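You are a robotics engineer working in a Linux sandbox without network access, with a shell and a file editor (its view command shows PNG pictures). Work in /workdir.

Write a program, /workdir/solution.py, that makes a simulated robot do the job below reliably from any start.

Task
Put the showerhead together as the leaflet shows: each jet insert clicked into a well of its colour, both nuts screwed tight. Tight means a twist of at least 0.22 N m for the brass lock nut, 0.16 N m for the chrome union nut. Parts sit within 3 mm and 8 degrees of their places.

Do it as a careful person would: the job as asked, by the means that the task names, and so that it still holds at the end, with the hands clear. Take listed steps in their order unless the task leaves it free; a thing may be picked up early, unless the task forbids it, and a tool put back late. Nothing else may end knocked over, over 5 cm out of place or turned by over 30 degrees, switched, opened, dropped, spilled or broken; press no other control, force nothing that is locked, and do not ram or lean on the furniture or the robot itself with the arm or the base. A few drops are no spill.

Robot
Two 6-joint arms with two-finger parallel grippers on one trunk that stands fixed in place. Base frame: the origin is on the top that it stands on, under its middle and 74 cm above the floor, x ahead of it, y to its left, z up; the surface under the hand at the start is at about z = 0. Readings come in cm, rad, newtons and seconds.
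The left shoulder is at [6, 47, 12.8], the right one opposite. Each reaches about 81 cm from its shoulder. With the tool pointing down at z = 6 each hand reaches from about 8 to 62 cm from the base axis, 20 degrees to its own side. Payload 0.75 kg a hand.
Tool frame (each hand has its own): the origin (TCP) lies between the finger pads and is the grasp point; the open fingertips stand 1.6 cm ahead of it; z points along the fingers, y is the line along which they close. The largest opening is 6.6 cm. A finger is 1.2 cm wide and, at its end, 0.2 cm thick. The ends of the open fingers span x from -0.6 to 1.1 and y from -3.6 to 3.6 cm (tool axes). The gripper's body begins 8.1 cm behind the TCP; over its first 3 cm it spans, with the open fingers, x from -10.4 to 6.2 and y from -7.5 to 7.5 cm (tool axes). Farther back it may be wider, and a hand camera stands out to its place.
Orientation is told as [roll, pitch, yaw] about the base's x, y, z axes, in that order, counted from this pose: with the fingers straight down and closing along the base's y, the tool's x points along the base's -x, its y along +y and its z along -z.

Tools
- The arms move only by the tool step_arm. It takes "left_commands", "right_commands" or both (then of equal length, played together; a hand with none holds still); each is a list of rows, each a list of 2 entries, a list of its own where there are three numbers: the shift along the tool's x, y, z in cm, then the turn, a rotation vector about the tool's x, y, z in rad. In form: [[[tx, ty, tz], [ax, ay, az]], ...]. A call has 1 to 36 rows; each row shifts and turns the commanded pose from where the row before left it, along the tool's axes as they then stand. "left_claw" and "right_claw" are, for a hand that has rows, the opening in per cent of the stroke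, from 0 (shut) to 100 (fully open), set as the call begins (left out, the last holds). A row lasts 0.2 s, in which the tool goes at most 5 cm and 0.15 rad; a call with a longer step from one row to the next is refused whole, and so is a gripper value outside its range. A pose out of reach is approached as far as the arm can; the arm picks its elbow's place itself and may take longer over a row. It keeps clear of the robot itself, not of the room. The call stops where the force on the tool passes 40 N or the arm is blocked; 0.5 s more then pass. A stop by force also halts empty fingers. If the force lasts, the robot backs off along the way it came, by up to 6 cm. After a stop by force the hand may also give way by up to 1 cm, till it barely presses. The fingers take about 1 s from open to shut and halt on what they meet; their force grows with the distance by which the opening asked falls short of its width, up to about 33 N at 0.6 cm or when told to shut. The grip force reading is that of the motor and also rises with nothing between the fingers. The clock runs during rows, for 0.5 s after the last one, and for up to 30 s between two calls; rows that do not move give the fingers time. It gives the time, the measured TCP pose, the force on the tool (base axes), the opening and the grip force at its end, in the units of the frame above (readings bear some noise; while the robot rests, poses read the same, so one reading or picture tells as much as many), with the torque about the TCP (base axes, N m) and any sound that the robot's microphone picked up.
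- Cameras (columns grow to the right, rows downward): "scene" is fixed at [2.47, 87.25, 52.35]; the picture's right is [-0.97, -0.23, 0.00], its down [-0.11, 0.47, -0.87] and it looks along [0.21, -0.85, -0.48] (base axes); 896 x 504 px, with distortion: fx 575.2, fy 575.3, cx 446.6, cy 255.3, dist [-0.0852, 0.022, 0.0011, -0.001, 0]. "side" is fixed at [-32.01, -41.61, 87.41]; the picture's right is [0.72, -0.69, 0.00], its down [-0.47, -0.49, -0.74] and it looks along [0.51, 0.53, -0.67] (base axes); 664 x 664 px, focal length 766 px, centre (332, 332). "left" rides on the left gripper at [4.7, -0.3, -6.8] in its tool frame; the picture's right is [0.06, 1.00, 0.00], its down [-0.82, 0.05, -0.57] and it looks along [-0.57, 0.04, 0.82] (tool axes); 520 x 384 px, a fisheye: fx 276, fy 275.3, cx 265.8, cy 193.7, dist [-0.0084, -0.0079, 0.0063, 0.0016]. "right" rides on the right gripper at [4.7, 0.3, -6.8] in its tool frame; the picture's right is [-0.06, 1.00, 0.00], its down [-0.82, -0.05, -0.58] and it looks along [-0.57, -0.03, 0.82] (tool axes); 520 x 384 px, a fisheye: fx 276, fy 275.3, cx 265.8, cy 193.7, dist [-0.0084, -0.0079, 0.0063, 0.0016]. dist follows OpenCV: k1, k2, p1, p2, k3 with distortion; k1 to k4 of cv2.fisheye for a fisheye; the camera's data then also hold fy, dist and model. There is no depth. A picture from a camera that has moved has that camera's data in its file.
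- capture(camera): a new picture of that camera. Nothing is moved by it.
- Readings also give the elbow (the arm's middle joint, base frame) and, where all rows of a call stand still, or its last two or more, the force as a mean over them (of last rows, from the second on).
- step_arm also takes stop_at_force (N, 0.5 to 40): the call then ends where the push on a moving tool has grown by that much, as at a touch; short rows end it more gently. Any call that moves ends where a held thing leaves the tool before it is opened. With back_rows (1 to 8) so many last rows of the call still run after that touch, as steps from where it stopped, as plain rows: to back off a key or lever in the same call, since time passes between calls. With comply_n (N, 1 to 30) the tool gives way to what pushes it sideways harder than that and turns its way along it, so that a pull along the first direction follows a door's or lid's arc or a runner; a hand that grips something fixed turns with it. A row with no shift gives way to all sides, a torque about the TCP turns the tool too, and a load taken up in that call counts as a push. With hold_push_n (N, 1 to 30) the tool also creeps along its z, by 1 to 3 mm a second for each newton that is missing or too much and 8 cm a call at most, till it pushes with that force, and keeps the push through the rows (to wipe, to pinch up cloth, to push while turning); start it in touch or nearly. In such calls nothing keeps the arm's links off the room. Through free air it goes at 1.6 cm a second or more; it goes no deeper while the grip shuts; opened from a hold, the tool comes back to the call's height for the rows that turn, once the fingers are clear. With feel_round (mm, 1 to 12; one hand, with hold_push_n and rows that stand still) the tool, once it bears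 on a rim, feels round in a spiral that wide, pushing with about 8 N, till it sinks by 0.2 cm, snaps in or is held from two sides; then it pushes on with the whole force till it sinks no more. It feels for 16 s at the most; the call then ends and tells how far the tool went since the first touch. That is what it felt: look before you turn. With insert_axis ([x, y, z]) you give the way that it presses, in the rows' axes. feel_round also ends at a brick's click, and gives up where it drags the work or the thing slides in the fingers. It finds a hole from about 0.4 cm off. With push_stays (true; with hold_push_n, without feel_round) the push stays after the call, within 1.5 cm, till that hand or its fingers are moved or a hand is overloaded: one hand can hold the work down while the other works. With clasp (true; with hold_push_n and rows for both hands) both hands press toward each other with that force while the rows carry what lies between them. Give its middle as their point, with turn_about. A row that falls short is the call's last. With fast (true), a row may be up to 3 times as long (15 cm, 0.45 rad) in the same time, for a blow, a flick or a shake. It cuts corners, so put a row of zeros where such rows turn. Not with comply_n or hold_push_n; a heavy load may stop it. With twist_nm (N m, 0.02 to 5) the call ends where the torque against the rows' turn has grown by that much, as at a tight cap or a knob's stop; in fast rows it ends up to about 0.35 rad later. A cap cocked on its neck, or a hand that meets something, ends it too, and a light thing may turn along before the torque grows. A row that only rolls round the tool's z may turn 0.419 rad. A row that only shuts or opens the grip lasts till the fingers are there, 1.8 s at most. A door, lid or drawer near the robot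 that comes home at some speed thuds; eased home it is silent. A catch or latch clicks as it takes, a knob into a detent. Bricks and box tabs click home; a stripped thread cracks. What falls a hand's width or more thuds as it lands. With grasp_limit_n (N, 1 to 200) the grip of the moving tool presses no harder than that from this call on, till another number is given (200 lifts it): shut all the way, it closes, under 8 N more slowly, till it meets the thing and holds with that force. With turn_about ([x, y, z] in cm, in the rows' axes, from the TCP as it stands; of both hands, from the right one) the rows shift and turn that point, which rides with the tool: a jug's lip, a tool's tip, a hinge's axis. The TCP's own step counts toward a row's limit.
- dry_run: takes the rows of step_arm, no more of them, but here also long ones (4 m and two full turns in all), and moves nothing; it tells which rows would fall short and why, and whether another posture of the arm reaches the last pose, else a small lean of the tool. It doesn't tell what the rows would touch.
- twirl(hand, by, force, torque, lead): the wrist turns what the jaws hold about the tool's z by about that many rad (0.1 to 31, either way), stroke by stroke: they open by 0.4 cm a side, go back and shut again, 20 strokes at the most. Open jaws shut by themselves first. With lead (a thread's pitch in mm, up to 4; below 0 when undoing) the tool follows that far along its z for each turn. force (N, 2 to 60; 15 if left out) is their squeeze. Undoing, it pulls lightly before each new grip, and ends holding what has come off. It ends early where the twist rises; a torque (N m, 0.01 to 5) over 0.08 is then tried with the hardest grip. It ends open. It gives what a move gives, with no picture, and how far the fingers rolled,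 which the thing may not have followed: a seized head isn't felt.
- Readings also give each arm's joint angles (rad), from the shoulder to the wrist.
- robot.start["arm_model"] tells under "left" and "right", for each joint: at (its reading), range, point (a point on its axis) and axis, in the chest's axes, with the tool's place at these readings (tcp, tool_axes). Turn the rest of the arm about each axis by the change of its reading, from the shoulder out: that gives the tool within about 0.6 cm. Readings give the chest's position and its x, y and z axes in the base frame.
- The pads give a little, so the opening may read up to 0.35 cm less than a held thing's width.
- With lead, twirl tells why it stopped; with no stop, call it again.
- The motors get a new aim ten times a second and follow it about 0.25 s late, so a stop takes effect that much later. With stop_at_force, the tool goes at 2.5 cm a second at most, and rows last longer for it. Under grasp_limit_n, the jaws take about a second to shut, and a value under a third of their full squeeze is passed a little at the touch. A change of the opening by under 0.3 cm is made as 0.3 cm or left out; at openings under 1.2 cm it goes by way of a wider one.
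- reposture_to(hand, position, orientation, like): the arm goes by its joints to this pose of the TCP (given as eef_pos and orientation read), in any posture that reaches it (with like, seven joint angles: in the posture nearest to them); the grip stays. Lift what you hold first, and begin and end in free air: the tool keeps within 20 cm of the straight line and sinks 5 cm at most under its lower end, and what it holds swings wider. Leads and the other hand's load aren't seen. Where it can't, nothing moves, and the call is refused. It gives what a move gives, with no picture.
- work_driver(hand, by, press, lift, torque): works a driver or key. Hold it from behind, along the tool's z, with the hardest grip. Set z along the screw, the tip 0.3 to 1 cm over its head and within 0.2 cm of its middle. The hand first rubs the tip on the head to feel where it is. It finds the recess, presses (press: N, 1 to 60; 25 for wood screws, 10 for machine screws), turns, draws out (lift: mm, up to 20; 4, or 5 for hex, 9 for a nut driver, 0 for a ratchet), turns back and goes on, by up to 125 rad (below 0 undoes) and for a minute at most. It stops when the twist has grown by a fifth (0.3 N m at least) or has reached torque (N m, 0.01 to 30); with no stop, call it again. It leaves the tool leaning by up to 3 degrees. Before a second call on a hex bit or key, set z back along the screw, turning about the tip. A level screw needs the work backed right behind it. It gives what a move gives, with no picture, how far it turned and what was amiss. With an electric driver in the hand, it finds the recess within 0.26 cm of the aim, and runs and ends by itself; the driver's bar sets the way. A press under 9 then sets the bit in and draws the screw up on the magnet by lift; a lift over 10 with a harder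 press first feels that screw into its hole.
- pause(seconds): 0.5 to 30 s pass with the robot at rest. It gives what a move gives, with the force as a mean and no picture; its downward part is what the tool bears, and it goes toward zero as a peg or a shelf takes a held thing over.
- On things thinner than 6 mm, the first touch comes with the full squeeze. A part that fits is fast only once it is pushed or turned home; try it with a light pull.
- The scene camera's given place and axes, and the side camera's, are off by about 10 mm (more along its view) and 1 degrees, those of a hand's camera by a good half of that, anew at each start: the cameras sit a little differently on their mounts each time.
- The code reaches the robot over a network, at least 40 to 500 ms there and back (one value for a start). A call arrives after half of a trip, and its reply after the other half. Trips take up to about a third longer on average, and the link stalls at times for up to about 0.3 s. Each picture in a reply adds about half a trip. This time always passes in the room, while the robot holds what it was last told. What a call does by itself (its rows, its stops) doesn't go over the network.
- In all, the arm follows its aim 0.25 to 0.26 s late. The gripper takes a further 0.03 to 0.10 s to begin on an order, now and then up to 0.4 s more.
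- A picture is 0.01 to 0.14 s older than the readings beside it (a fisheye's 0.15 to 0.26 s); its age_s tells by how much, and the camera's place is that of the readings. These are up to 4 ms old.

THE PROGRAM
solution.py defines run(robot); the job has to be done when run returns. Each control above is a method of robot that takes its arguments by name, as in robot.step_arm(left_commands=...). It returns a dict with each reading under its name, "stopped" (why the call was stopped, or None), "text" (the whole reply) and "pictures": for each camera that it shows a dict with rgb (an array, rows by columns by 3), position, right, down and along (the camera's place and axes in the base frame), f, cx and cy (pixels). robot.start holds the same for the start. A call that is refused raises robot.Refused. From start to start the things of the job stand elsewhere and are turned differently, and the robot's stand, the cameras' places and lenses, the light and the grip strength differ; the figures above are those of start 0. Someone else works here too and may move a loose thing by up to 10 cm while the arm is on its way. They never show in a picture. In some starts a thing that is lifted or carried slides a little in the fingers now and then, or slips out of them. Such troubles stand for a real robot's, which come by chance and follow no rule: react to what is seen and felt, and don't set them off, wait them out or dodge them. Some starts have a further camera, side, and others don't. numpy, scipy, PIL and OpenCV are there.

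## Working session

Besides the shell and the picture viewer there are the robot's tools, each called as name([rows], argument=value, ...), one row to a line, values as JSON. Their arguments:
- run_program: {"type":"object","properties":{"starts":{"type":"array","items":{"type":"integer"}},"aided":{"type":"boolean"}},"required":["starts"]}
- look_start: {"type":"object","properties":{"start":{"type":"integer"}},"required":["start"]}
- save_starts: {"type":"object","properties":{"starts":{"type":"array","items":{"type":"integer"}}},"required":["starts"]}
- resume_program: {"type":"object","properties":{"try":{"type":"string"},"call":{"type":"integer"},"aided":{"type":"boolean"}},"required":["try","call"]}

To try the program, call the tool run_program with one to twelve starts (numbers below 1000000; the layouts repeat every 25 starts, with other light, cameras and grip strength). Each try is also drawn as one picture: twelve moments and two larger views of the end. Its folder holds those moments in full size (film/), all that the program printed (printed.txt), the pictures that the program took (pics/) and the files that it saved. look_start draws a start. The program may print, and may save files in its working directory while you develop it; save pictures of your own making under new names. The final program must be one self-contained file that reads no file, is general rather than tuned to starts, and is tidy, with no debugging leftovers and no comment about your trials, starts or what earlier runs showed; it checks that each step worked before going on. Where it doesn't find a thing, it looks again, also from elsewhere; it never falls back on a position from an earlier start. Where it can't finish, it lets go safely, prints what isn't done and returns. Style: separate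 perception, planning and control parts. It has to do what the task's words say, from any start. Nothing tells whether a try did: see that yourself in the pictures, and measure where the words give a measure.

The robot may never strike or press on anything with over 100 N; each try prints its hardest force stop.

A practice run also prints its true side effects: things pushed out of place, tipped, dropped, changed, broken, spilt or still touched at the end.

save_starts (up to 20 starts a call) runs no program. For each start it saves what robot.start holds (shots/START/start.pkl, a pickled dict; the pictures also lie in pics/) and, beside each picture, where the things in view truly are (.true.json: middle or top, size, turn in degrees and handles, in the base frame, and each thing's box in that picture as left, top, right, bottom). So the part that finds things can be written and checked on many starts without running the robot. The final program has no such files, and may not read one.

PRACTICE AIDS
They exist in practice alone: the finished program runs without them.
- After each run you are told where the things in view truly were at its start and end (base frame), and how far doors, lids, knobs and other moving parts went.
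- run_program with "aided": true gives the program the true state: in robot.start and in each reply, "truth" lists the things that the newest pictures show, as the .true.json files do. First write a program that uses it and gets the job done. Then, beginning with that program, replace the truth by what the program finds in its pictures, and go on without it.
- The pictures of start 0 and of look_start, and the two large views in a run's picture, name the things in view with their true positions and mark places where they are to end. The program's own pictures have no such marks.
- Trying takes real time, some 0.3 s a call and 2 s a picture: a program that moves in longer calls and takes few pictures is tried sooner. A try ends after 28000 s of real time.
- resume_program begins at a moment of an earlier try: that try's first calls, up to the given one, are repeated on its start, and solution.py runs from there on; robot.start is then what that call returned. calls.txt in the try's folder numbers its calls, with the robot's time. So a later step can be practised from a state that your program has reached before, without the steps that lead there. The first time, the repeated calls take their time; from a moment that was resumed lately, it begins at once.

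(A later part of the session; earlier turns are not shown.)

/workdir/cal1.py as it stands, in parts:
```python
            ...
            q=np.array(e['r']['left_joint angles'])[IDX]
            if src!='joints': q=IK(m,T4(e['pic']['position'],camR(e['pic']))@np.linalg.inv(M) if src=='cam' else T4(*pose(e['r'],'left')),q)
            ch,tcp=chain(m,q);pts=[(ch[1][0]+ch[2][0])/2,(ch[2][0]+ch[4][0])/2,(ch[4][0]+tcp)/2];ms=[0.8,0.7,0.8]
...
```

```bash
cd /workdir; mkdir -p src; cat > src/10_geometry.py <<'EOF'
# =============================================================================
# Geometry and kinematics
# =============================================================================

UP = np.array([0.0, 0.0, 1.0])
FINGERS_DOWN = np.diag([-1.0, 1.0, -1.0])


def unit(v):
    v = np.asarray(v, float)
    return v / (np.linalg.norm(v, axis=-1, keepdims=True) + 1e-12)


def cross(a, b):
    a, b = np.asarray(a, float), np.asarray(b, float)
    return a[..., [1, 2, 0]] * b[..., [2, 0, 1]] - a[..., [2, 0, 1]] * b[..., [1, 2, 0]]


def rotation(vector):
    return cv2.Rodrigues(np.array(vector, float))[0]


def rotation_vector(matrix):
    return Rotation.from_matrix(matrix).as_rotvec()


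def angle_between(a, b):
    """In degrees."""
    return float(np.degrees(np.arctan2(np.linalg.norm(cross(a, b)), np.dot(a, b))))


def turn_onto(a, b):
    """The smallest rotation that takes direction a to direction b."""
    axis = cross(a, b)
    if np.linalg.norm(axis) < 1e-9:
        axis = cross(a, [0.8, 0.6, 0.0] if abs(a[2]) > 0.5 else UP)
    return rotation(unit(axis) * np.radians(angle_between(a, b)))


def heading(yaw):
    return np.array([np.cos(yaw), np.sin(yaw), 0.0])


def bearing(vector):
    return float(np.arctan2(vector[1], vector[0]))


def flat_distance(a, b):
    return float(np.hypot(a[0] - b[0], a[1] - b[1]))


def frame(position=(0.0, 0.0, 0.0), axes=None):
    pose = np.eye(4)
    pose[:3, 3] = position
    if axes is not None:
        pose[:3, :3] = axes
    return pose


def inverse(pose):
    return frame(-pose[:3, :3].T @ pose[:3, 3], pose[:3, :3].T)


def apply(pose, points):
    return np.asarray(points, float) @ pose[:3, :3].T + pose[:3, 3]


def nudged(pose, step):
    """The pose shifted by step[:3] and turned about its own origin by step[3:], in outer axes."""
    return frame(pose[:3, 3] + step[:3], rotation(step[3:]) @ pose[:3, :3])


def shifted(pose, shift):
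    return frame(pose[:3, 3] + shift, pose[:3, :3])


def difference(pose, reference):
    """The step that nudges reference into pose."""
    return np.r_[pose[:3, 3] - reference[:3, 3], rotation_vector(pose[:3, :3] @ reference[:3, :3].T)]


def tool_axes(yaw, pitch=0.0, roll=0.0):
    """Fingers down, camera looking along yaw; pitch leans the camera's view towards the vertical."""
    return Rotation.from_euler("ZYX", [yaw, pitch, roll]).as_matrix() @ FINGERS_DOWN


def squared_up(matrix):
    u, _, v = np.linalg.svd(matrix)
    return u @ v


class ArmModel:
    """An arm's kinematics, with the errors that lie between its readings and where it truly is.

    The errors are six joint offsets, the sag of three joints under the arm's weight and the
    camera's seat on the hand, each in units of its expected spread.
    """

    SPREAD = np.r_[[0.03, 0.015, 0.015, 0.05, 0.03, 0.02], [0.002, 0.004, 0.005], [0.5] * 3, [0.01] * 3]

    def __init__(self, start, side):
        data = start["arm_model"][side]
        self.used = [i for i, axis in enumerate(data["axis"]) if np.any(axis)]
        chest = frame(start["chest position"], squared_up(np.array(start["chest axes"]).T))
        self.home = np.array(data["at"])[self.used]
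        self.limits = np.array(data["range"])[self.used]
        self.points = apply(chest, np.array(data["point"])[self.used])
        self.axes = unit(np.array(data["axis"])[self.used] @ chest[:3, :3].T)
        self.home_tool = chest @ frame(data["tcp"], squared_up(np.array(data["tool_axes"]).T))
        self.shoulder = self.points[1]
        self.given_seat = frame(CAMERA_SEAT[side][0], rotation(np.radians(CAMERA_SEAT[side][1])))
        self.errors = np.zeros(len(self.SPREAD))

    def chain(self, joints):
        """The tool's pose, and a point on each joint's axis and its direction."""
        turn, shift = np.eye(3), np.zeros(3)
        points, axes = np.empty((6, 3)), np.empty((6, 3))
        for i, (point, axis) in enumerate(zip(self.points, self.axes)):
            points[i], axes[i] = turn @ point + shift, turn @ axis
            turn = turn @ rotation(axis * (joints[i] - self.home[i]))
            shift = points[i] - turn @ point
        return frame(shift, turn) @ self.home_tool, points, axes

    def jacobian(self, joints, point=None):
        tool, points, axes = self.chain(joints)
        return np.hstack([cross(axes, (tool[:3, 3] if point is None else point) - points), axes]).T

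    def joints_at(self, pose, seed):
        """Joint angles that give this pose in the error-free model, or None."""
        joints = np.array(seed, float)
        for _ in range(25):
            tool, points, axes = self.chain(joints)
            miss = difference(pose, tool)
            if np.abs(miss[:3]).max() < 1e-3 and np.abs(miss[3:]).max() < 1e-4:
                return joints
            jacobian = np.hstack([cross(axes, tool[:3, 3] - points), axes]).T
            step = np.linalg.lstsq(jacobian, miss, rcond=1e-7)[0]
            joints += step * min(1.0, 0.5 / np.abs(step).max())
        return None

    def joint_errors(self, joints):
        errors = self.errors * self.SPREAD
        tool, points, axes = self.chain(joints)
        masses = np.array([points[1] + points[2], points[2] + points[4], points[4] + tool[:3, 3]]) / 2
        result = errors[:6].copy()
        for k, joint in enumerate((1, 2, 4)):
            moment = cross((masses[k:] - points[joint]).sum(0), -0.075 * UP) @ axes[joint]
            result[joint] += errors[6 + k] * moment
        return result

    def seat(self):
        return nudged(self.given_seat, (self.errors * self.SPREAD)[9:])

    def tool(self, readings):
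        return self.chain(readings + self.joint_errors(readings))[0]

    def camera(self, readings):
        return self.tool(readings) @ self.seat()

    def readings_for(self, pose, seed=None):
        """The joint readings at which the tool truly has this pose, or None where it is out of reach."""
        if seed is None:
            seed = self.rough_joints(pose)
        wrist = pose[:3, 3] - WRIST_TO_TCP * pose[:3, 2]
        if np.linalg.norm(wrist - self.shoulder) > WRIST_REACH:
            return None
        joints = self.joints_at(pose, seed)
        if joints is None:
            return None
        readings = joints - self.joint_errors(joints - self.joint_errors(joints))
        inside = (readings > self.limits[:, 0] + 0.06) & (readings < self.limits[:, 1] - 0.06)
        return readings if inside.all() and readings[4] > 0.2 else None

    def rough_joints(self, pose):
        """A posture near the pose, with the elbow up and the forearm not rolled over."""
        wrist = pose[:3, 3] - WRIST_TO_TCP * pose[:3, 2]
        swing = bearing(wrist - self.shoulder) - bearing(self.points[4] - self.shoulder)
        joints = np.array([self.home[0] + swing * self.axes[0, 2], 0.0, 1.6, 0.0, 1.5, 0.0])
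        joints[0] = (joints[0] + np.pi) % (2 * np.pi) - np.pi
        tool, _, axes = self.chain(joints)
        aligned = turn_onto(pose[:3, 2], tool[:3, 2]) @ pose[:3, :3]
        joints[5] = rotation_vector(aligned @ tool[:3, :3].T) @ axes[5]
        return joints
EOF
cat > src/00_head.py <<'EOF'
"""Puts the showerhead together as its leaflet shows. Lengths are in cm, in the robot's base frame."""

import itertools

import cv2
import numpy as np
from scipy.optimize import least_squares
from scipy.spatial.transform import Rotation

# =============================================================================
# What is known beforehand: the robot's build and the kit's sizes
# =============================================================================

CAMERA_SEAT = {"left": ((4.71, -0.28, -6.82), (-28.07, -26.43, 83.63)),
               "right": ((4.71, 0.28, -6.82), (-26.86, -28.52, 90.20))}
WRIST_TO_TCP = 20.0
WRIST_REACH = 59.6
FULL_OPENING = 6.6
FINGERTIP = 1.6

# The kit's frame has its origin on the table under the face plate's stem, x away from the plate's tab.
BOARD_MIDDLE = np.array([-1.2, 0.0])
BOARD_HALF = np.array([13.5, 31.0])
BOARD_TOP = 0.9
BOARD_MARGIN = 0.29
WELL_CIRCLE = 4.3
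WELL_RADIUS = 1.54
WELL_TOP = 1.97
WELL_FLOOR = 1.4
STEM_TOP = 8.3


class Trouble(Exception):
    """A step could not be done."""
EOF
cat > src/20_pictures.py <<'EOF'
# =============================================================================
# Perception: pictures
# =============================================================================

# Mixes of red, green and blue that are higher on a paint than on what lies around it.
CONTRAST = {"green": (-0.5, 1.0, -0.5), "orange": (0.7, -0.1, -0.6), "red": (0.8, -0.6, -0.2),
            "brass": (0.55, 0.25, -0.8), "blue": (-0.8, 0.0, 0.8),
            "dark": (-0.2, -0.2, -0.2), "white": (0.3, 0.2, 0.1)}
# Hue range in degrees and least saturation.
COLOURS = {"green": (95, 170, 0.27), "orange": (14, 33, 0.47), "red": (-20, 14, 0.42),
           "brass": (27, 75, 0.45), "blue": (190, 235, 0.2)}


class View:
    """A picture from a hand's fisheye camera, with where that camera truly was."""

    def __init__(self, picture, model, joints, opening):
        self.focal = np.array([picture["f"], picture["fy"]])
        self.centre = np.array([picture["cx"], picture["cy"]])
        self.distortion = np.r_[np.asarray(picture["dist"], float)[::-1], 1.0]
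        axes = squared_up(np.array([picture["right"], picture["down"], picture["along"]]).T)
        read_tool = frame(picture["position"], axes) @ inverse(model.given_seat)
        self.readings = model.joints_at(read_tool, joints)
        self.opening = opening
        self.rgb = cv2.GaussianBlur(np.asarray(picture["rgb"], np.float32), (0, 0), 0.7)
        self.size = np.array(self.rgb.shape[1::-1])
        hsv = cv2.cvtColor(cv2.GaussianBlur(self.rgb, (0, 0), 0.6) / 255, cv2.COLOR_RGB2HSV)
        self.hue, self.saturation, self.value = (hsv[..., 0] + 60) % 360 - 60, hsv[..., 1], hsv[..., 2]
        self.relocate(model)

    def relocate(self, model):
        self.tool = model.tool(self.readings)
        self.pose = self.tool @ model.seat()
        self.clear = self.unhidden(inverse(model.seat()))

    def unhidden(self, tool_to_camera):
        """The pixels that show neither the fingers nor the dark corners."""
        mask = np.zeros(self.value.shape, np.uint8)
        cv2.circle(mask, tuple(int(c) for c in self.centre), int(1.02 * self.focal[0]), 1, -1)
        m = ((self.value < 0.37) & (self.value * self.saturation < 0.07)).astype(np.uint8)
        m = cv2.morphologyEx(m, cv2.MORPH_OPEN, np.ones((5, 5)))
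        n, l = cv2.connectedComponents(m)
        mask[cv2.dilate(np.isin(l, list(set(l[-3]) - {0})).astype(np.uint8), np.ones((9, 9))) > 0] = 0
        mask[:3], mask[-3:], mask[:, :3], mask[:, -3:] = 0, 0, 0, 0
        return mask

    def through_lens(self, local):
        off_axis = np.hypot(local[..., 0], local[..., 1]) + 1e-12
        angle = np.minimum(np.arctan2(off_axis, local[..., 2]), 1.5)
        scale = angle * np.polyval(self.distortion, angle ** 2) / off_axis
        return local[..., :2] * scale[..., None] * self.focal + self.centre

    def project(self, points, pose=None):
        pose = self.pose if pose is None else pose
        return self.through_lens((np.asarray(points, float) - pose[:3, 3]) @ pose[:3, :3])

    def rays(self, pixels):
        flat = (np.asarray(pixels, float) - self.centre) / self.focal
        bent = angle = np.linalg.norm(flat, axis=-1) + 1e-12
        for _ in range(3):
            angle = bent / np.polyval(self.distortion, angle ** 2)
        local = np.concatenate([flat * (np.sin(angle) / bent)[..., None], np.cos(angle)[..., None]], -1)
        return local @ self.pose[:3, :3].T

    def on_level(self, pixels, height):
        """Where the rays through these pixels meet a level plane."""
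        rays, eye = self.rays(pixels), self.pose[:3, 3]
        return eye + rays * ((height - eye[2]) / np.minimum(rays[..., 2], -0.02))[..., None]

    def sample(self, image, pixels):
        """The image at pixels given as a table of rows by columns by 2."""
        return cv2.remap(image, np.asarray(pixels, np.float32), None, cv2.INTER_LINEAR)

    def shows(self, pixels):
        index = np.clip(np.rint(pixels).astype(int), 0, self.size - 1)
        return self.clear[index[..., 1], index[..., 0]] > 0

    def mask(self, colour):
        low, high, saturation = COLOURS[colour]
        return ((self.hue > low) & (self.hue < high) & (self.saturation > saturation)
                & (self.value > 0.08) & (self.clear > 0))

    def snap(self, pixels, normals, contrasts, reach):
        """For each pixel, the offset along its normal to the best edge within reach, and that edge's strength.

        An edge is a fall of the given colour mix; with a mix of zero, any change of colour.
        """
        steps = np.arange(-reach - 1.0, reach + 1.01, 0.5)
        profile = self.sample(self.rgb, pixels[:, None] + steps[None, :, None] * normals[:, None])
        fall = profile[:, :-2] - profile[:, 2:]
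        strength = np.where(contrasts.any(1)[:, None], np.einsum("nsc,nc->ns", fall, contrasts),
                            0.35 * np.linalg.norm(fall, axis=2))
        nearness = 1.0 - 0.5 * (steps[2:-2] / (reach + 0.5)) ** 2
        peaks = (strength[:, 1:-1] >= strength[:, :-2]) & (strength[:, 1:-1] > strength[:, 2:])
        best = (strength[:, 1:-1] * nearness * peaks).argmax(1)
        rows = np.arange(len(pixels))
        before, peak, after = (strength[rows, best + k] for k in range(3))
        offsets = steps[best + 2] + 0.25 * (before - after) / np.minimum(before - 2 * peak + after, -1e-6)
        seen = peaks[rows, best] & self.shows(pixels + np.clip(offsets, -reach, reach)[:, None] * normals)
        return np.where(seen, offsets, 0.0), np.where(seen, peak, 0.0)

    def normals(self, points, tangents, outwards, pose=None):
        """Pixels of points on a line, and the line's normals in the picture on the side of outwards."""
        pixels = self.project(points, pose)
        along = unit(self.project(points + 0.01 * tangents, pose) - pixels)
        normals = np.c_[along[:, 1], -along[:, 0]]
        side = ((self.project(points + 0.01 * outwards, pose) - pixels) * normals).sum(1)
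        return pixels, normals * np.where(side < 0, -1.0, 1.0)[:, None]


def circle(count):
    angles = (np.arange(count) + 0.5) * 2 * np.pi / count
    return np.c_[np.cos(angles), np.sin(angles), np.zeros(count)]


def edge_weights(offsets, strengths, reach):
    """Trust in each edge point: little where it is faint or far from where the others put it."""
    scale = max(0.5, reach / 3)
    return np.clip((strengths - 1.5) / 4.0, 0.0, 1.0) / (1 + (offsets / scale) ** 2) / scale ** 2
EOF
cat > src/30_kit.py <<'EOF'
# =============================================================================
# Perception: the board with the face plate, and the arms' calibration on it
# =============================================================================

class Kit:
    """The work board and the face plate in its holder."""

    def __init__(self, place, colours):
        self.place = np.array(place, float)
        self.colours = list(colours)

    @property
    def pose(self):
        return frame(self.place[:3], rotation(UP * self.place[3]))

    @staticmethod
    def well_layout(height):
        return np.array([WELL_CIRCLE * heading(k * np.pi / 3) + height * UP for k in range(6)])

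    def wells(self, height=WELL_FLOOR):
        return apply(self.pose, self.well_layout(height))

    def stem(self, height=STEM_TOP):
        return apply(self.pose, height * UP)

    def off_board(self, points):
        """How far points lie outside the board's outline; below zero inside it."""
        return (np.abs(apply(inverse(self.pose), points)[..., :2] - BOARD_MIDDLE) - BOARD_HALF).max(-1)

    def ground(self, point):
        return self.place[2] + (BOARD_TOP if self.off_board(point) < 0 else 0.0)

    def outlines(self, eye, with_board):
        """Points on the kit's sharp outlines, their outward directions and contrasts, in the kit's frame."""
        ring, lines = circle(28), []
        for well, colour in zip(self.well_layout(0.0), self.colours):
            far_side = ring @ (well - eye * [1, 1, 0]) > -WELL_RADIUS
            heights = np.where(far_side, WELL_TOP, WELL_FLOOR + 0.2)
            lines.append((well + WELL_RADIUS * ring + heights[:, None] * UP, ring, colour))
            lines.append((well + 1.03 * ring + WELL_FLOOR * UP, ring, "dark"))
        lines.append((0.53 * ring + STEM_TOP * UP, ring, "dark"))
        if with_board:
            half = BOARD_HALF - BOARD_MARGIN
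            for outward in ([1, 0], [-1, 0], [0, 1], [0, -1]):
                along = np.abs(outward[::-1]) * half
                spots = BOARD_MIDDLE + half * outward + np.linspace(-0.97, 0.97, 50)[:, None] * along
                lines.append((np.c_[spots, np.full(50, BOARD_TOP)], np.tile([*outward, 0.0], (50, 1)), "blue"))
        return (np.vstack([line[0] for line in lines]), np.vstack([line[1] for line in lines]),
                np.vstack([np.tile(CONTRAST[line[2]], (len(line[0]), 1)) for line in lines]))

    def sight(self, view, guess):
        """The camera's pose in the kit's frame from the kit's outlines, and its covariance; or None."""
        pose = guess
        for reach, with_board in ((4, False), (5, False), (3, False), (10, True), (6, True), (3, True), (2, True)):
            points, outwards, contrasts = self.outlines(pose[:3, 3], with_board)
            pixels, normals = view.normals(points, cross(UP, outwards), outwards, pose)
            offsets, strengths = view.snap(pixels, normals, contrasts, reach)
            slopes = np.array([((view.project(points, nudged(pose, 1e-4 * step)) - pixels) * normals).sum(1) / 1e-4
                               for step in np.eye(6)]).T
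            step, prior = np.zeros(6), np.diag([0.3] * 3 + [300.0] * 3)
            for _ in range(4):
                weights = edge_weights(offsets - slopes @ step, strengths, reach)
                information = slopes.T @ (weights[:, None] * slopes) + prior
                step = np.linalg.solve(information, slopes.T @ (weights * offsets))
            pose = nudged(pose, step)
        matched = (strengths > 2.5) & (np.abs(offsets - slopes @ step) < 1.0)
        if matched[:-200].sum() < 120 or matched.sum() < 0.55 * view.shows(pixels).sum():
            return None
        return pose, 3.0 * np.linalg.inv(information) + np.diag([0.025] * 3 + [0.001] * 3) ** 2


def find_wells(view):
    """Six wells in a ring, as (middle, bearing of the first, {index: (pixel, colour)}); or None."""
    pitch, span = 0.2, np.arange(-36.0, 36.0, 0.2)
    origin = view.on_level([view.centre[0], 0.5 * view.centre[1]], WELL_TOP - 0.2)
    grid = origin + np.stack([*np.meshgrid(span, span), np.zeros((len(span), len(span)))], -1)
    pixels = view.project(grid)
    radius = np.hypot(*np.meshgrid(np.arange(-11, 12), np.arange(-11, 12))) * pitch
    ring, rest = (radius > 1.1) & (radius < 1.65), (radius < 0.8) | ((radius > 2.0) & (radius < 2.3))
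    kernel = (ring / ring.sum() - rest / rest.sum()).astype(np.float32)
    spots = []
    for colour in ("green", "orange"):
        low, high, _ = COLOURS[colour]
        paint = (view.hue > low) & (view.hue < high + 8) & (view.saturation > (0.2 if colour == "green" else 0.36))
        answer = cv2.filter2D(view.sample((paint * view.clear).astype(np.float32), pixels), -1, kernel)
        for row, column in np.argwhere((answer > 0.25) & (answer == cv2.dilate(answer, np.ones((15, 15))))):
            spots.append((complex(*grid[row, column, :2]), pixels[row, column], colour, answer[row, column]))
    spots = sorted(spots, key=lambda spot: -spot[3])[:24]
    places, sixth = np.array([spot[0] for spot in spots]), np.exp(1j * np.pi / 3 * np.arange(6))
    best, best_score = None, 0.0
    for first, second in itertools.permutations(places, 2):
        if abs(abs(second - first) - WELL_CIRCLE) > 0.8:
            continue
        middle = first + (second - first) * sixth[1]
        misses = np.abs(middle + (first - middle) * sixth[:, None] - places)
        found = {k: spots[miss.argmin()] for k, miss in enumerate(misses) if miss.min() < 1.0}
        score = sum(spot[3] for spot in found.values())
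        if len(found) >= 5 and score > best_score:
            best_score = score
            best = (np.array([middle.real, middle.imag]), float(np.angle(first - middle)),
                    {k: spot[1:3] for k, spot in found.items()})
    return best


def camera_from_wells(view, guess, wells):
    """The camera's pose in the kit's frame that fits the wells' pixels, near a guess."""
    points = Kit.well_layout(WELL_TOP - 0.2)[list(wells)]
    pixels = np.array([pixel for pixel, _ in wells.values()])

    def misses(step):
        return np.r_[(view.project(points, nudged(guess, step)) - pixels).ravel(), step / ([3.0] * 3 + [0.05] * 3)]

    return nudged(guess, least_squares(misses, np.zeros(6), loss="soft_l1", x_scale=[1, 1, 1, 0.05, 0.05, 0.05]).x)


def renumbered(wells, by):
    return {(index - by) % 6: well for index, well in wells.items()}


def find_kit(view):
    """The kit from a picture that shows all six wells, turned so that its board covers what is blue; or None."""
    ring = find_wells(view)
    if ring is None or len(ring[2]) < 6:
        return None
    middle, yaw, wells = ring
    blue = view.mask("blue").astype(np.float32)
    ground = np.stack(np.meshgrid(np.arange(-36.0, 36.5), np.arange(-36.0, 36.5), [BOARD_TOP]), -1)[:, :, 0]
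    board = (np.abs(ground[..., :2] - BOARD_MIDDLE) < BOARD_HALF).all(-1)
    choices = []
    for k in range(6):
        turned = renumbered(wells, k)
        kit = Kit([*middle, 0.0, yaw + k * np.pi / 3], [turned[i][1] for i in range(6)])
        camera = camera_from_wells(view, inverse(kit.pose) @ view.pose, turned)
        sighting = kit.sight(view, camera)
        pixels = view.project(ground, sighting[0] if sighting else camera)
        seen = view.shows(pixels) & (np.linalg.norm(ground, axis=-1) > 9.0)
        agreement = np.mean((view.sample(blue, pixels) > 0.5)[seen] == board[seen])
        choices.append((agreement if sighting else 0.0, k, kit))
    agreement, _, kit = max(choices)
    return kit if agreement > 0.7 else None


class Calibration:
    """Finds the arms' errors and the kit's place from the hand cameras' sightings of the kit."""

    def __init__(self, kit):
        self.kit = kit
        self.sightings = []

    def add(self, model, view):
        """Takes a view in; tells whether the kit could be measured in it."""
        guess = inverse(self.kit.pose) @ view.pose
        ring = find_wells(view)
        if ring is not None:
            wells = renumbered(ring[2], round((self.kit.place[3] - ring[1]) / (np.pi / 3)))
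            guess = camera_from_wells(view, guess, wells)
        sighting = self.kit.sight(view, guess)
        if sighting is None:
            return False
        pose, covariance = sighting
        self.sightings.append((model, view.readings, pose, np.linalg.inv(np.linalg.cholesky(covariance))))
        self.solve()
        return True

    def solve(self):
        models = list(dict.fromkeys(sighting[0] for sighting in self.sightings))
        count = len(ArmModel.SPREAD)

        def misses(values):
            self.kit.place = values[:4].copy()
            for k, model in enumerate(models):
                model.errors = values[4 + k * count:][:count].copy()
            to_kit = inverse(self.kit.pose)
            return np.concatenate([whiten @ difference(to_kit @ model.camera(readings), pose)
                                   for model, readings, pose, whiten in self.sightings]
                                  + [values[4:], [values[2] / 0.2]])

        values = np.concatenate([self.kit.place] + [model.errors for model in models])
        values = least_squares(misses, values, loss="soft_l1", f_scale=3.0, x_scale="jac", max_nfev=8).x
        self.misses = misses(values)[:6 * len(self.sightings)]
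EOF
cat > src/60_arm.py <<'EOF'
# =============================================================================
# Control: one arm
# =============================================================================

class Arm:
    """Moves a tool to true poses, making up for the joints' friction.

    Friction acts like play: a joint only follows once its command leads by a few mrad. The arm
    keeps track of how much of that play is taken up, and leads the command accordingly.
    """

    PLAY = np.array([0.0033, 0.011, 0.0075, 0.009, 0.004, 0.003])
    ROW_SHIFT, ROW_TURN, ROWS = 3.6, 0.115, 36

    def __init__(self, robot, side):
        self.robot, self.side = robot, side
        self.model = ArmModel(robot.start, side)
        self.play = self.PLAY.copy()
        self.slack = np.zeros(6)
        self.read(robot.start)
        self.aim = self.joints.copy()

    def read(self, reply):
        self.reply = reply
        axes = Rotation.from_euler("xyz", reply[self.side + "_orientation"]).as_matrix() @ FINGERS_DOWN
        joints = np.array(reply[self.side + "_joint angles"])[self.model.used]
        exact = self.model.joints_at(frame(reply[self.side + "_eef_pos"], axes), joints)
        self.joints = joints if exact is None else exact
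        self.opening = reply[self.side + "_gripper_width"]
        self.force = np.array(reply.get(self.side + "_mean force", reply[self.side + "_contact_force"]))

    @property
    def pose(self):
        return self.model.tool(self.joints)

    def look(self):
        picture = self.robot.capture(camera=self.side)["pictures"][self.side]
        return View(picture, self.model, self.joints, self.opening)

    def step(self, rows, opening=None, **options):
        if opening is not None:
            options[self.side + "_claw"] = float(np.clip(100 * opening / FULL_OPENING, 0, 100))
        self.read(self.robot.step_arm(**{self.side + "_commands": rows}, **options))
        return self.reply

    def rows_through(self, aims):
        """Rows that take the command through these joint aims."""
        rows, previous = [], self.model.chain(self.aim)[0]
        for aim in aims:
            pose = self.model.chain(aim)[0]
            move = inverse(previous) @ pose
            shift, turn = move[:3, 3], rotation_vector(move[:3, :3])
            parts = int(max(np.linalg.norm(shift) / 4.9, np.linalg.norm(turn) / 0.148)) + 1
            for k in range(parts):
                rows.append([(rotation(-turn * k / parts) @ shift / parts).tolist(), (turn / parts).tolist()])
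            previous = pose
        return rows

    def follow(self, path, opening=None, rest=0, **options):
        """Goes through joint readings, one a row; tells whether it got to the end unstopped."""
        start, bias = self.joints, self.aim - self.joints - self.slack
        slack, previous, aims = self.slack, self.joints, []
        for joints in path:
            moves = np.abs(joints - previous) > 0.0006
            slack = np.where(moves, self.play * np.sign(joints - previous), slack)
            previous = np.where(moves, joints, previous)
            aims.append(joints + bias + slack)
        rows = self.rows_through(aims) + [STILL] * rest
        calls = -(-len(rows) // self.ROWS)
        for part in np.array_split(np.arange(len(rows)), calls):
            if self.step([rows[i] for i in part], opening, **options)["stopped"]:
                self.aim = self.joints + bias + self.slack
                return False
            opening = None
        reversed_once = (len(path) <= 2) & (slack * self.slack < 0) & (np.abs(path[-1] - start) < 0.03)
        shortfall = (path[-1] - self.joints) * np.sign(slack)
        self.play = np.clip(self.play + 0.3 * shortfall * reversed_once, 0.5 * self.PLAY, 2.5 * self.PLAY)
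        self.aim, self.slack = aims[-1], self.play * np.clip(slack / self.play, -1, 1)
        return True

    def path(self, poses, pace=1.0):
        """Joint readings, one a row, through the tool poses; None where one is out of reach."""
        knots, here, joints = [self.joints], self.pose, self.joints
        lengths = [0.0]
        for pose in poses:
            near = np.abs(difference(pose, here)[3:]).max() < 0.3 and flat_distance(pose[:3, 3], here[:3, 3]) < 8
            goal = self.model.readings_for(pose, joints if near else None)
            if goal is None:
                return None
            leg = leg_between(self.model, here, joints, pose, goal)
            if leg is None:
                return None
            for between, between_joints in leg:
                step = difference(between, here)
                lengths.append(lengths[-1] + 1e-6 + max(np.linalg.norm(step[:3]) / self.ROW_SHIFT,
                                                        np.linalg.norm(step[3:]) / self.ROW_TURN) / pace)
                knots.append(between_joints)
                here, joints = between, between_joints
        speeds = np.ones(int(np.ceil(lengths[-1] + (1.2 if lengths[-1] > 0.4 else 0.0))))
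        if len(speeds) > 1:
            speeds[0], speeds[-1] = 0.5, 0.3
        marks = np.cumsum(speeds) / speeds.sum() * lengths[-1]
        return list(np.array([np.interp(marks, lengths, column) for column in np.array(knots).T]).T)

    def move(self, *poses, pace=1.0, opening=None, **options):
        path = self.path(poses, pace)
        if path is None:
            raise Trouble(f"the {self.side} arm cannot reach where it has to go")
        return self.follow(path, opening, **options)

    def settle(self, goal, point=(0.0, 0.0, FINGERTIP), tolerance=(0.05, 0.1)):
        """Brings a point of the tool to goal, to within a level and an upright tolerance; gives what is missing."""
        for attempt in range(6):
            here = apply(self.pose, point)
            miss = goal - here
            if attempt == 5 or (np.hypot(*miss[:2]) < tolerance[0] and abs(miss[2]) < tolerance[1]):
                return miss
            step = np.linalg.solve(self.model.jacobian(self.joints, here)[:3, :3], miss)
            self.follow([self.joints + np.r_[step, 0.0, 0.0, 0.0]])


STILL = [[0.0, 0.0, 0.0], [0.0, 0.0, 0.0]]


def leg_between(model, start, start_joints, goal, goal_joints):
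    """Poses and joint readings along a way that sweeps round the shoulder and turns as the joints would."""
    a, b = start[:3, 3] - model.shoulder, goal[:3, 3] - model.shoulder
    count = int(max(np.linalg.norm(b - a) / 2.5, np.abs(goal_joints - start_joints).max() / 0.15)) + 1
    leg = []
    for share in np.arange(1, count) / count:
        joints = start_joints + share * (goal_joints - start_joints)
        radius = (1 - share) * np.hypot(*a[:2]) + share * np.hypot(*b[:2])
        direction = heading((1 - share) * bearing(a) + share * bearing(b))
        pose = frame(model.shoulder + radius * direction + UP * (a[2] + share * (b[2] - a[2])),
                     model.tool(joints)[:3, :3])
        joints = model.readings_for(pose, joints)
        if joints is None:
            return None
        leg.append((pose, joints))
    return leg + [(goal, goal_joints)]
EOF
cat > build.py <<'EOF'
import glob,sys
s='\n\n'.join(open(f).read().rstrip('\n')+'\n' for f in sorted(glob.glob('/workdir/src/*.py')))
open('/workdir/sol.py','w').write(s)
if 'final' in sys.argv: open('/workdir/solution.py','w').write(s)
print(len(s.splitlines()),'lines')
EOF
cat > rec.py <<'EOF'
"""dev: records every call and reply; Replay feeds them back offline."""
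import pickle,time,sys,traceback,cv2,numpy as np
def pack(r):
    r=dict(r)
    if r.get('pictures'):
        r['pictures']={k:{**p,'rgb':cv2.imencode('.png',np.ascontiguousarray(p['rgb']),[cv2.IMWRITE_PNG_COMPRESSION,1])[1]} for k,p in r['pictures'].items()}
    return r
def unpack(r):
    r=dict(r)
    if r.get('pictures'): r['pictures']={k:{**p,'rgb':cv2.imdecode(p['rgb'],1)} for k,p in r['pictures'].items()}
    return r
class Rec:
    def __init__(s,robot):
        s._r=robot;s.start=robot.start;s.Refused=robot.Refused;s._f=open('rec.pkl','wb');s.n=0;s.last=robot.start;s.truth=robot.start.get('truth')
        pickle.dump(('start',{},pack(robot.start)),s._f)
    def __getattr__(s,name):
        def call(**kw):
            try: r=getattr(s._r,name)(**kw)
            except s.Refused as e:
                pickle.dump((name,kw,{'refused':str(e)}),s._f);s._f.flush();raise
            s.n+=1;s.last=r;s.truth=r.get('truth',s.truth)
            pickle.dump((name,kw,pack(r)),s._f);s._f.flush();return r
        return call
def load(d):
    out=[]
    with open(d+'/rec.pkl','rb') as f:
        while True:
            try: out.append(pickle.load(f))
            except Exception: return out
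class End(BaseException): pass
class Replay:
    class Refused(Exception): pass
    def __init__(s,d,stop=None): s.L=load(d);s.start=unpack(s.L[0][2]);s.n=0;s.stop=stop;s.truth=s.start.get('truth')
    def __getattr__(s,name):
        def call(**kw):
            s.n+=1
            if s.n>=len(s.L) or (s.stop and s.n>s.stop): raise End('end')
            n,k,r=s.L[s.n]
            if n!=name: raise End(f'diverged at {s.n}: {n} recorded, {name} asked')
            if 'refused' in r: raise s.Refused(r['refused'])
            s.last=r;s.truth=r.get('truth',s.truth);return unpack(r)
        return call
def wrap(fn):
    def run(robot):
        so=sys.stdout;sys.stdout=open('out.txt','w',buffering=1);t=time.time();c=time.process_time()
        try: fn(Rec(robot))
        except Exception: traceback.print_exc(file=sys.stdout);print(traceback.format_exc()[-300:],file=so)
        print('real',round(time.time()-t),'cpu',round(time.process_time()-c));sys.stdout.close();sys.stdout=so
    return run
EOF
python3 build.py; cat > t_cal.py <<'EOF'
from sol import *
import pickle,time
np.set_printoptions(precision=2,suppress=True,linewidth=170)
for s in ('005_start13','005_start4','005_start7','007_start1','007_start13'):
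    d=pickle.load(open(f'runs/{s}/log.pkl','rb'));M={h:ArmModel(d['start'],h) for h in('left','right')};cal=None;t=time.time();oks=''
    for e in d['log'][1:]:
        if e['tag'] not in('','cal'): continue
        h=e['h'];v=View(e['pic'],M[h],np.array(e['r'][h+'_joint angles'])[M[h].used],6.6)
        if cal is None:
            k=find_kit(v)
            if k is None: print('nokit');continue
            cal=Calibration(k)
        oks+=str(int(cal.add(M[h],v)))
    print(s,oks,cal.kit.place,cal.kit.colours[:2],cal.misses.reshape(-1,6).std(0),round(time.time()-t,1))
    for h in M: e=M[h].errors*ArmModel.SPREAD;print('  ',np.degrees(e[:6]),e[6:9]*1000,e[9:12],np.degrees(e[12:]))
EOF
python3 t_cal.py
```

```text
664 lines
005_start13 11111111111110110110110100 [34.28  9.99 -0.03 -0.  ] ['green', 'orange'] [0.41 0.8  0.47 0.48 0.46 0.58] 7.9
   [ 0.37 -0.03  0.38 -0.78 -0.46  0.54] [-0.04 -0.9  -1.23] [-0.15  0.23  0.03] [ 0.07 -0.34 -0.16]
   [-0.03 -0.81  0.18  0.6  -0.95  2.3 ] [ 1.09  1.2  -2.97] [-0.33  0.26  0.03] [ 0.35 -0.69  0.46]
005_start4 11111111111110011111110100 [33.8   9.66  0.03  0.  ] ['green', 'orange'] [0.86 1.4  2.49 3.08 2.13 0.79] 9.5
   [-1.11  0.14 -0.14  3.21  1.77  0.66] [-0.16 -1.11 -1.4 ] [ 0.45 -0.12 -0.31] [ 0.28 -0.44 -0.15]
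   [ 1.51  1.61 -2.32 -4.74  1.32 -2.33] [-3.4   9.98  3.71] [-0.74  0.15  0.89] [-0.07 -0.38 -0.53]
005_start7 11111111111110110111110100 [34.29  9.73  0.26  6.28] ['green', 'orange'] [0.5  1.13 0.46 0.73 0.63 0.67] 8.4
   [-1.2  -0.64  0.28  3.68 -0.05  0.98] [ 0.6  -1.55 -0.88] [ 0.58 -0.06 -0.68] [-0.04 -0.03 -0.23]
   [-1.04 -1.17  0.54  1.83  0.8  -0.32] [ 1.37 -1.32 -5.32] [-0.05  0.18  0.31] [-0.09  0.67 -0.1 ]
007_start1 1111111100101111 [34.   10.04  0.13  0.  ] ['green', 'orange'] [0.33 0.43 0.46 0.3  0.28 0.45] 3.8
   [-0.76 -0.23 -0.04  1.72  0.94 -0.2 ] [ 0.26 -0.71  0.68] [0.52 0.1  0.86] [-0.25 -0.09  0.04]
   [-0.47 -0.82  0.78  1.41 -0.31 -2.35] [ 0.65 -0.53 -2.95] [-0.59  0.62 -0.57] [ 0.28 -0.18 -0.58]
007_start13 1111111100111110 [34.31 10.03 -0.    6.28] ['green', 'orange'] [0.23 0.46 0.29 0.49 0.38 0.41] 3.7
   [ 0.33 -0.18  0.19 -0.81 -0.42  0.53] [ 0.21  0.33 -1.31] [-0.16  0.24  0.03] [ 0.1  -0.35 -0.16]
   [-0.04 -0.23  0.29  0.57 -0.87  2.25] [-0.16 -0.28 -4.07] [-0.34  0.25  0.06] [ 0.32 -0.69  0.46]
```

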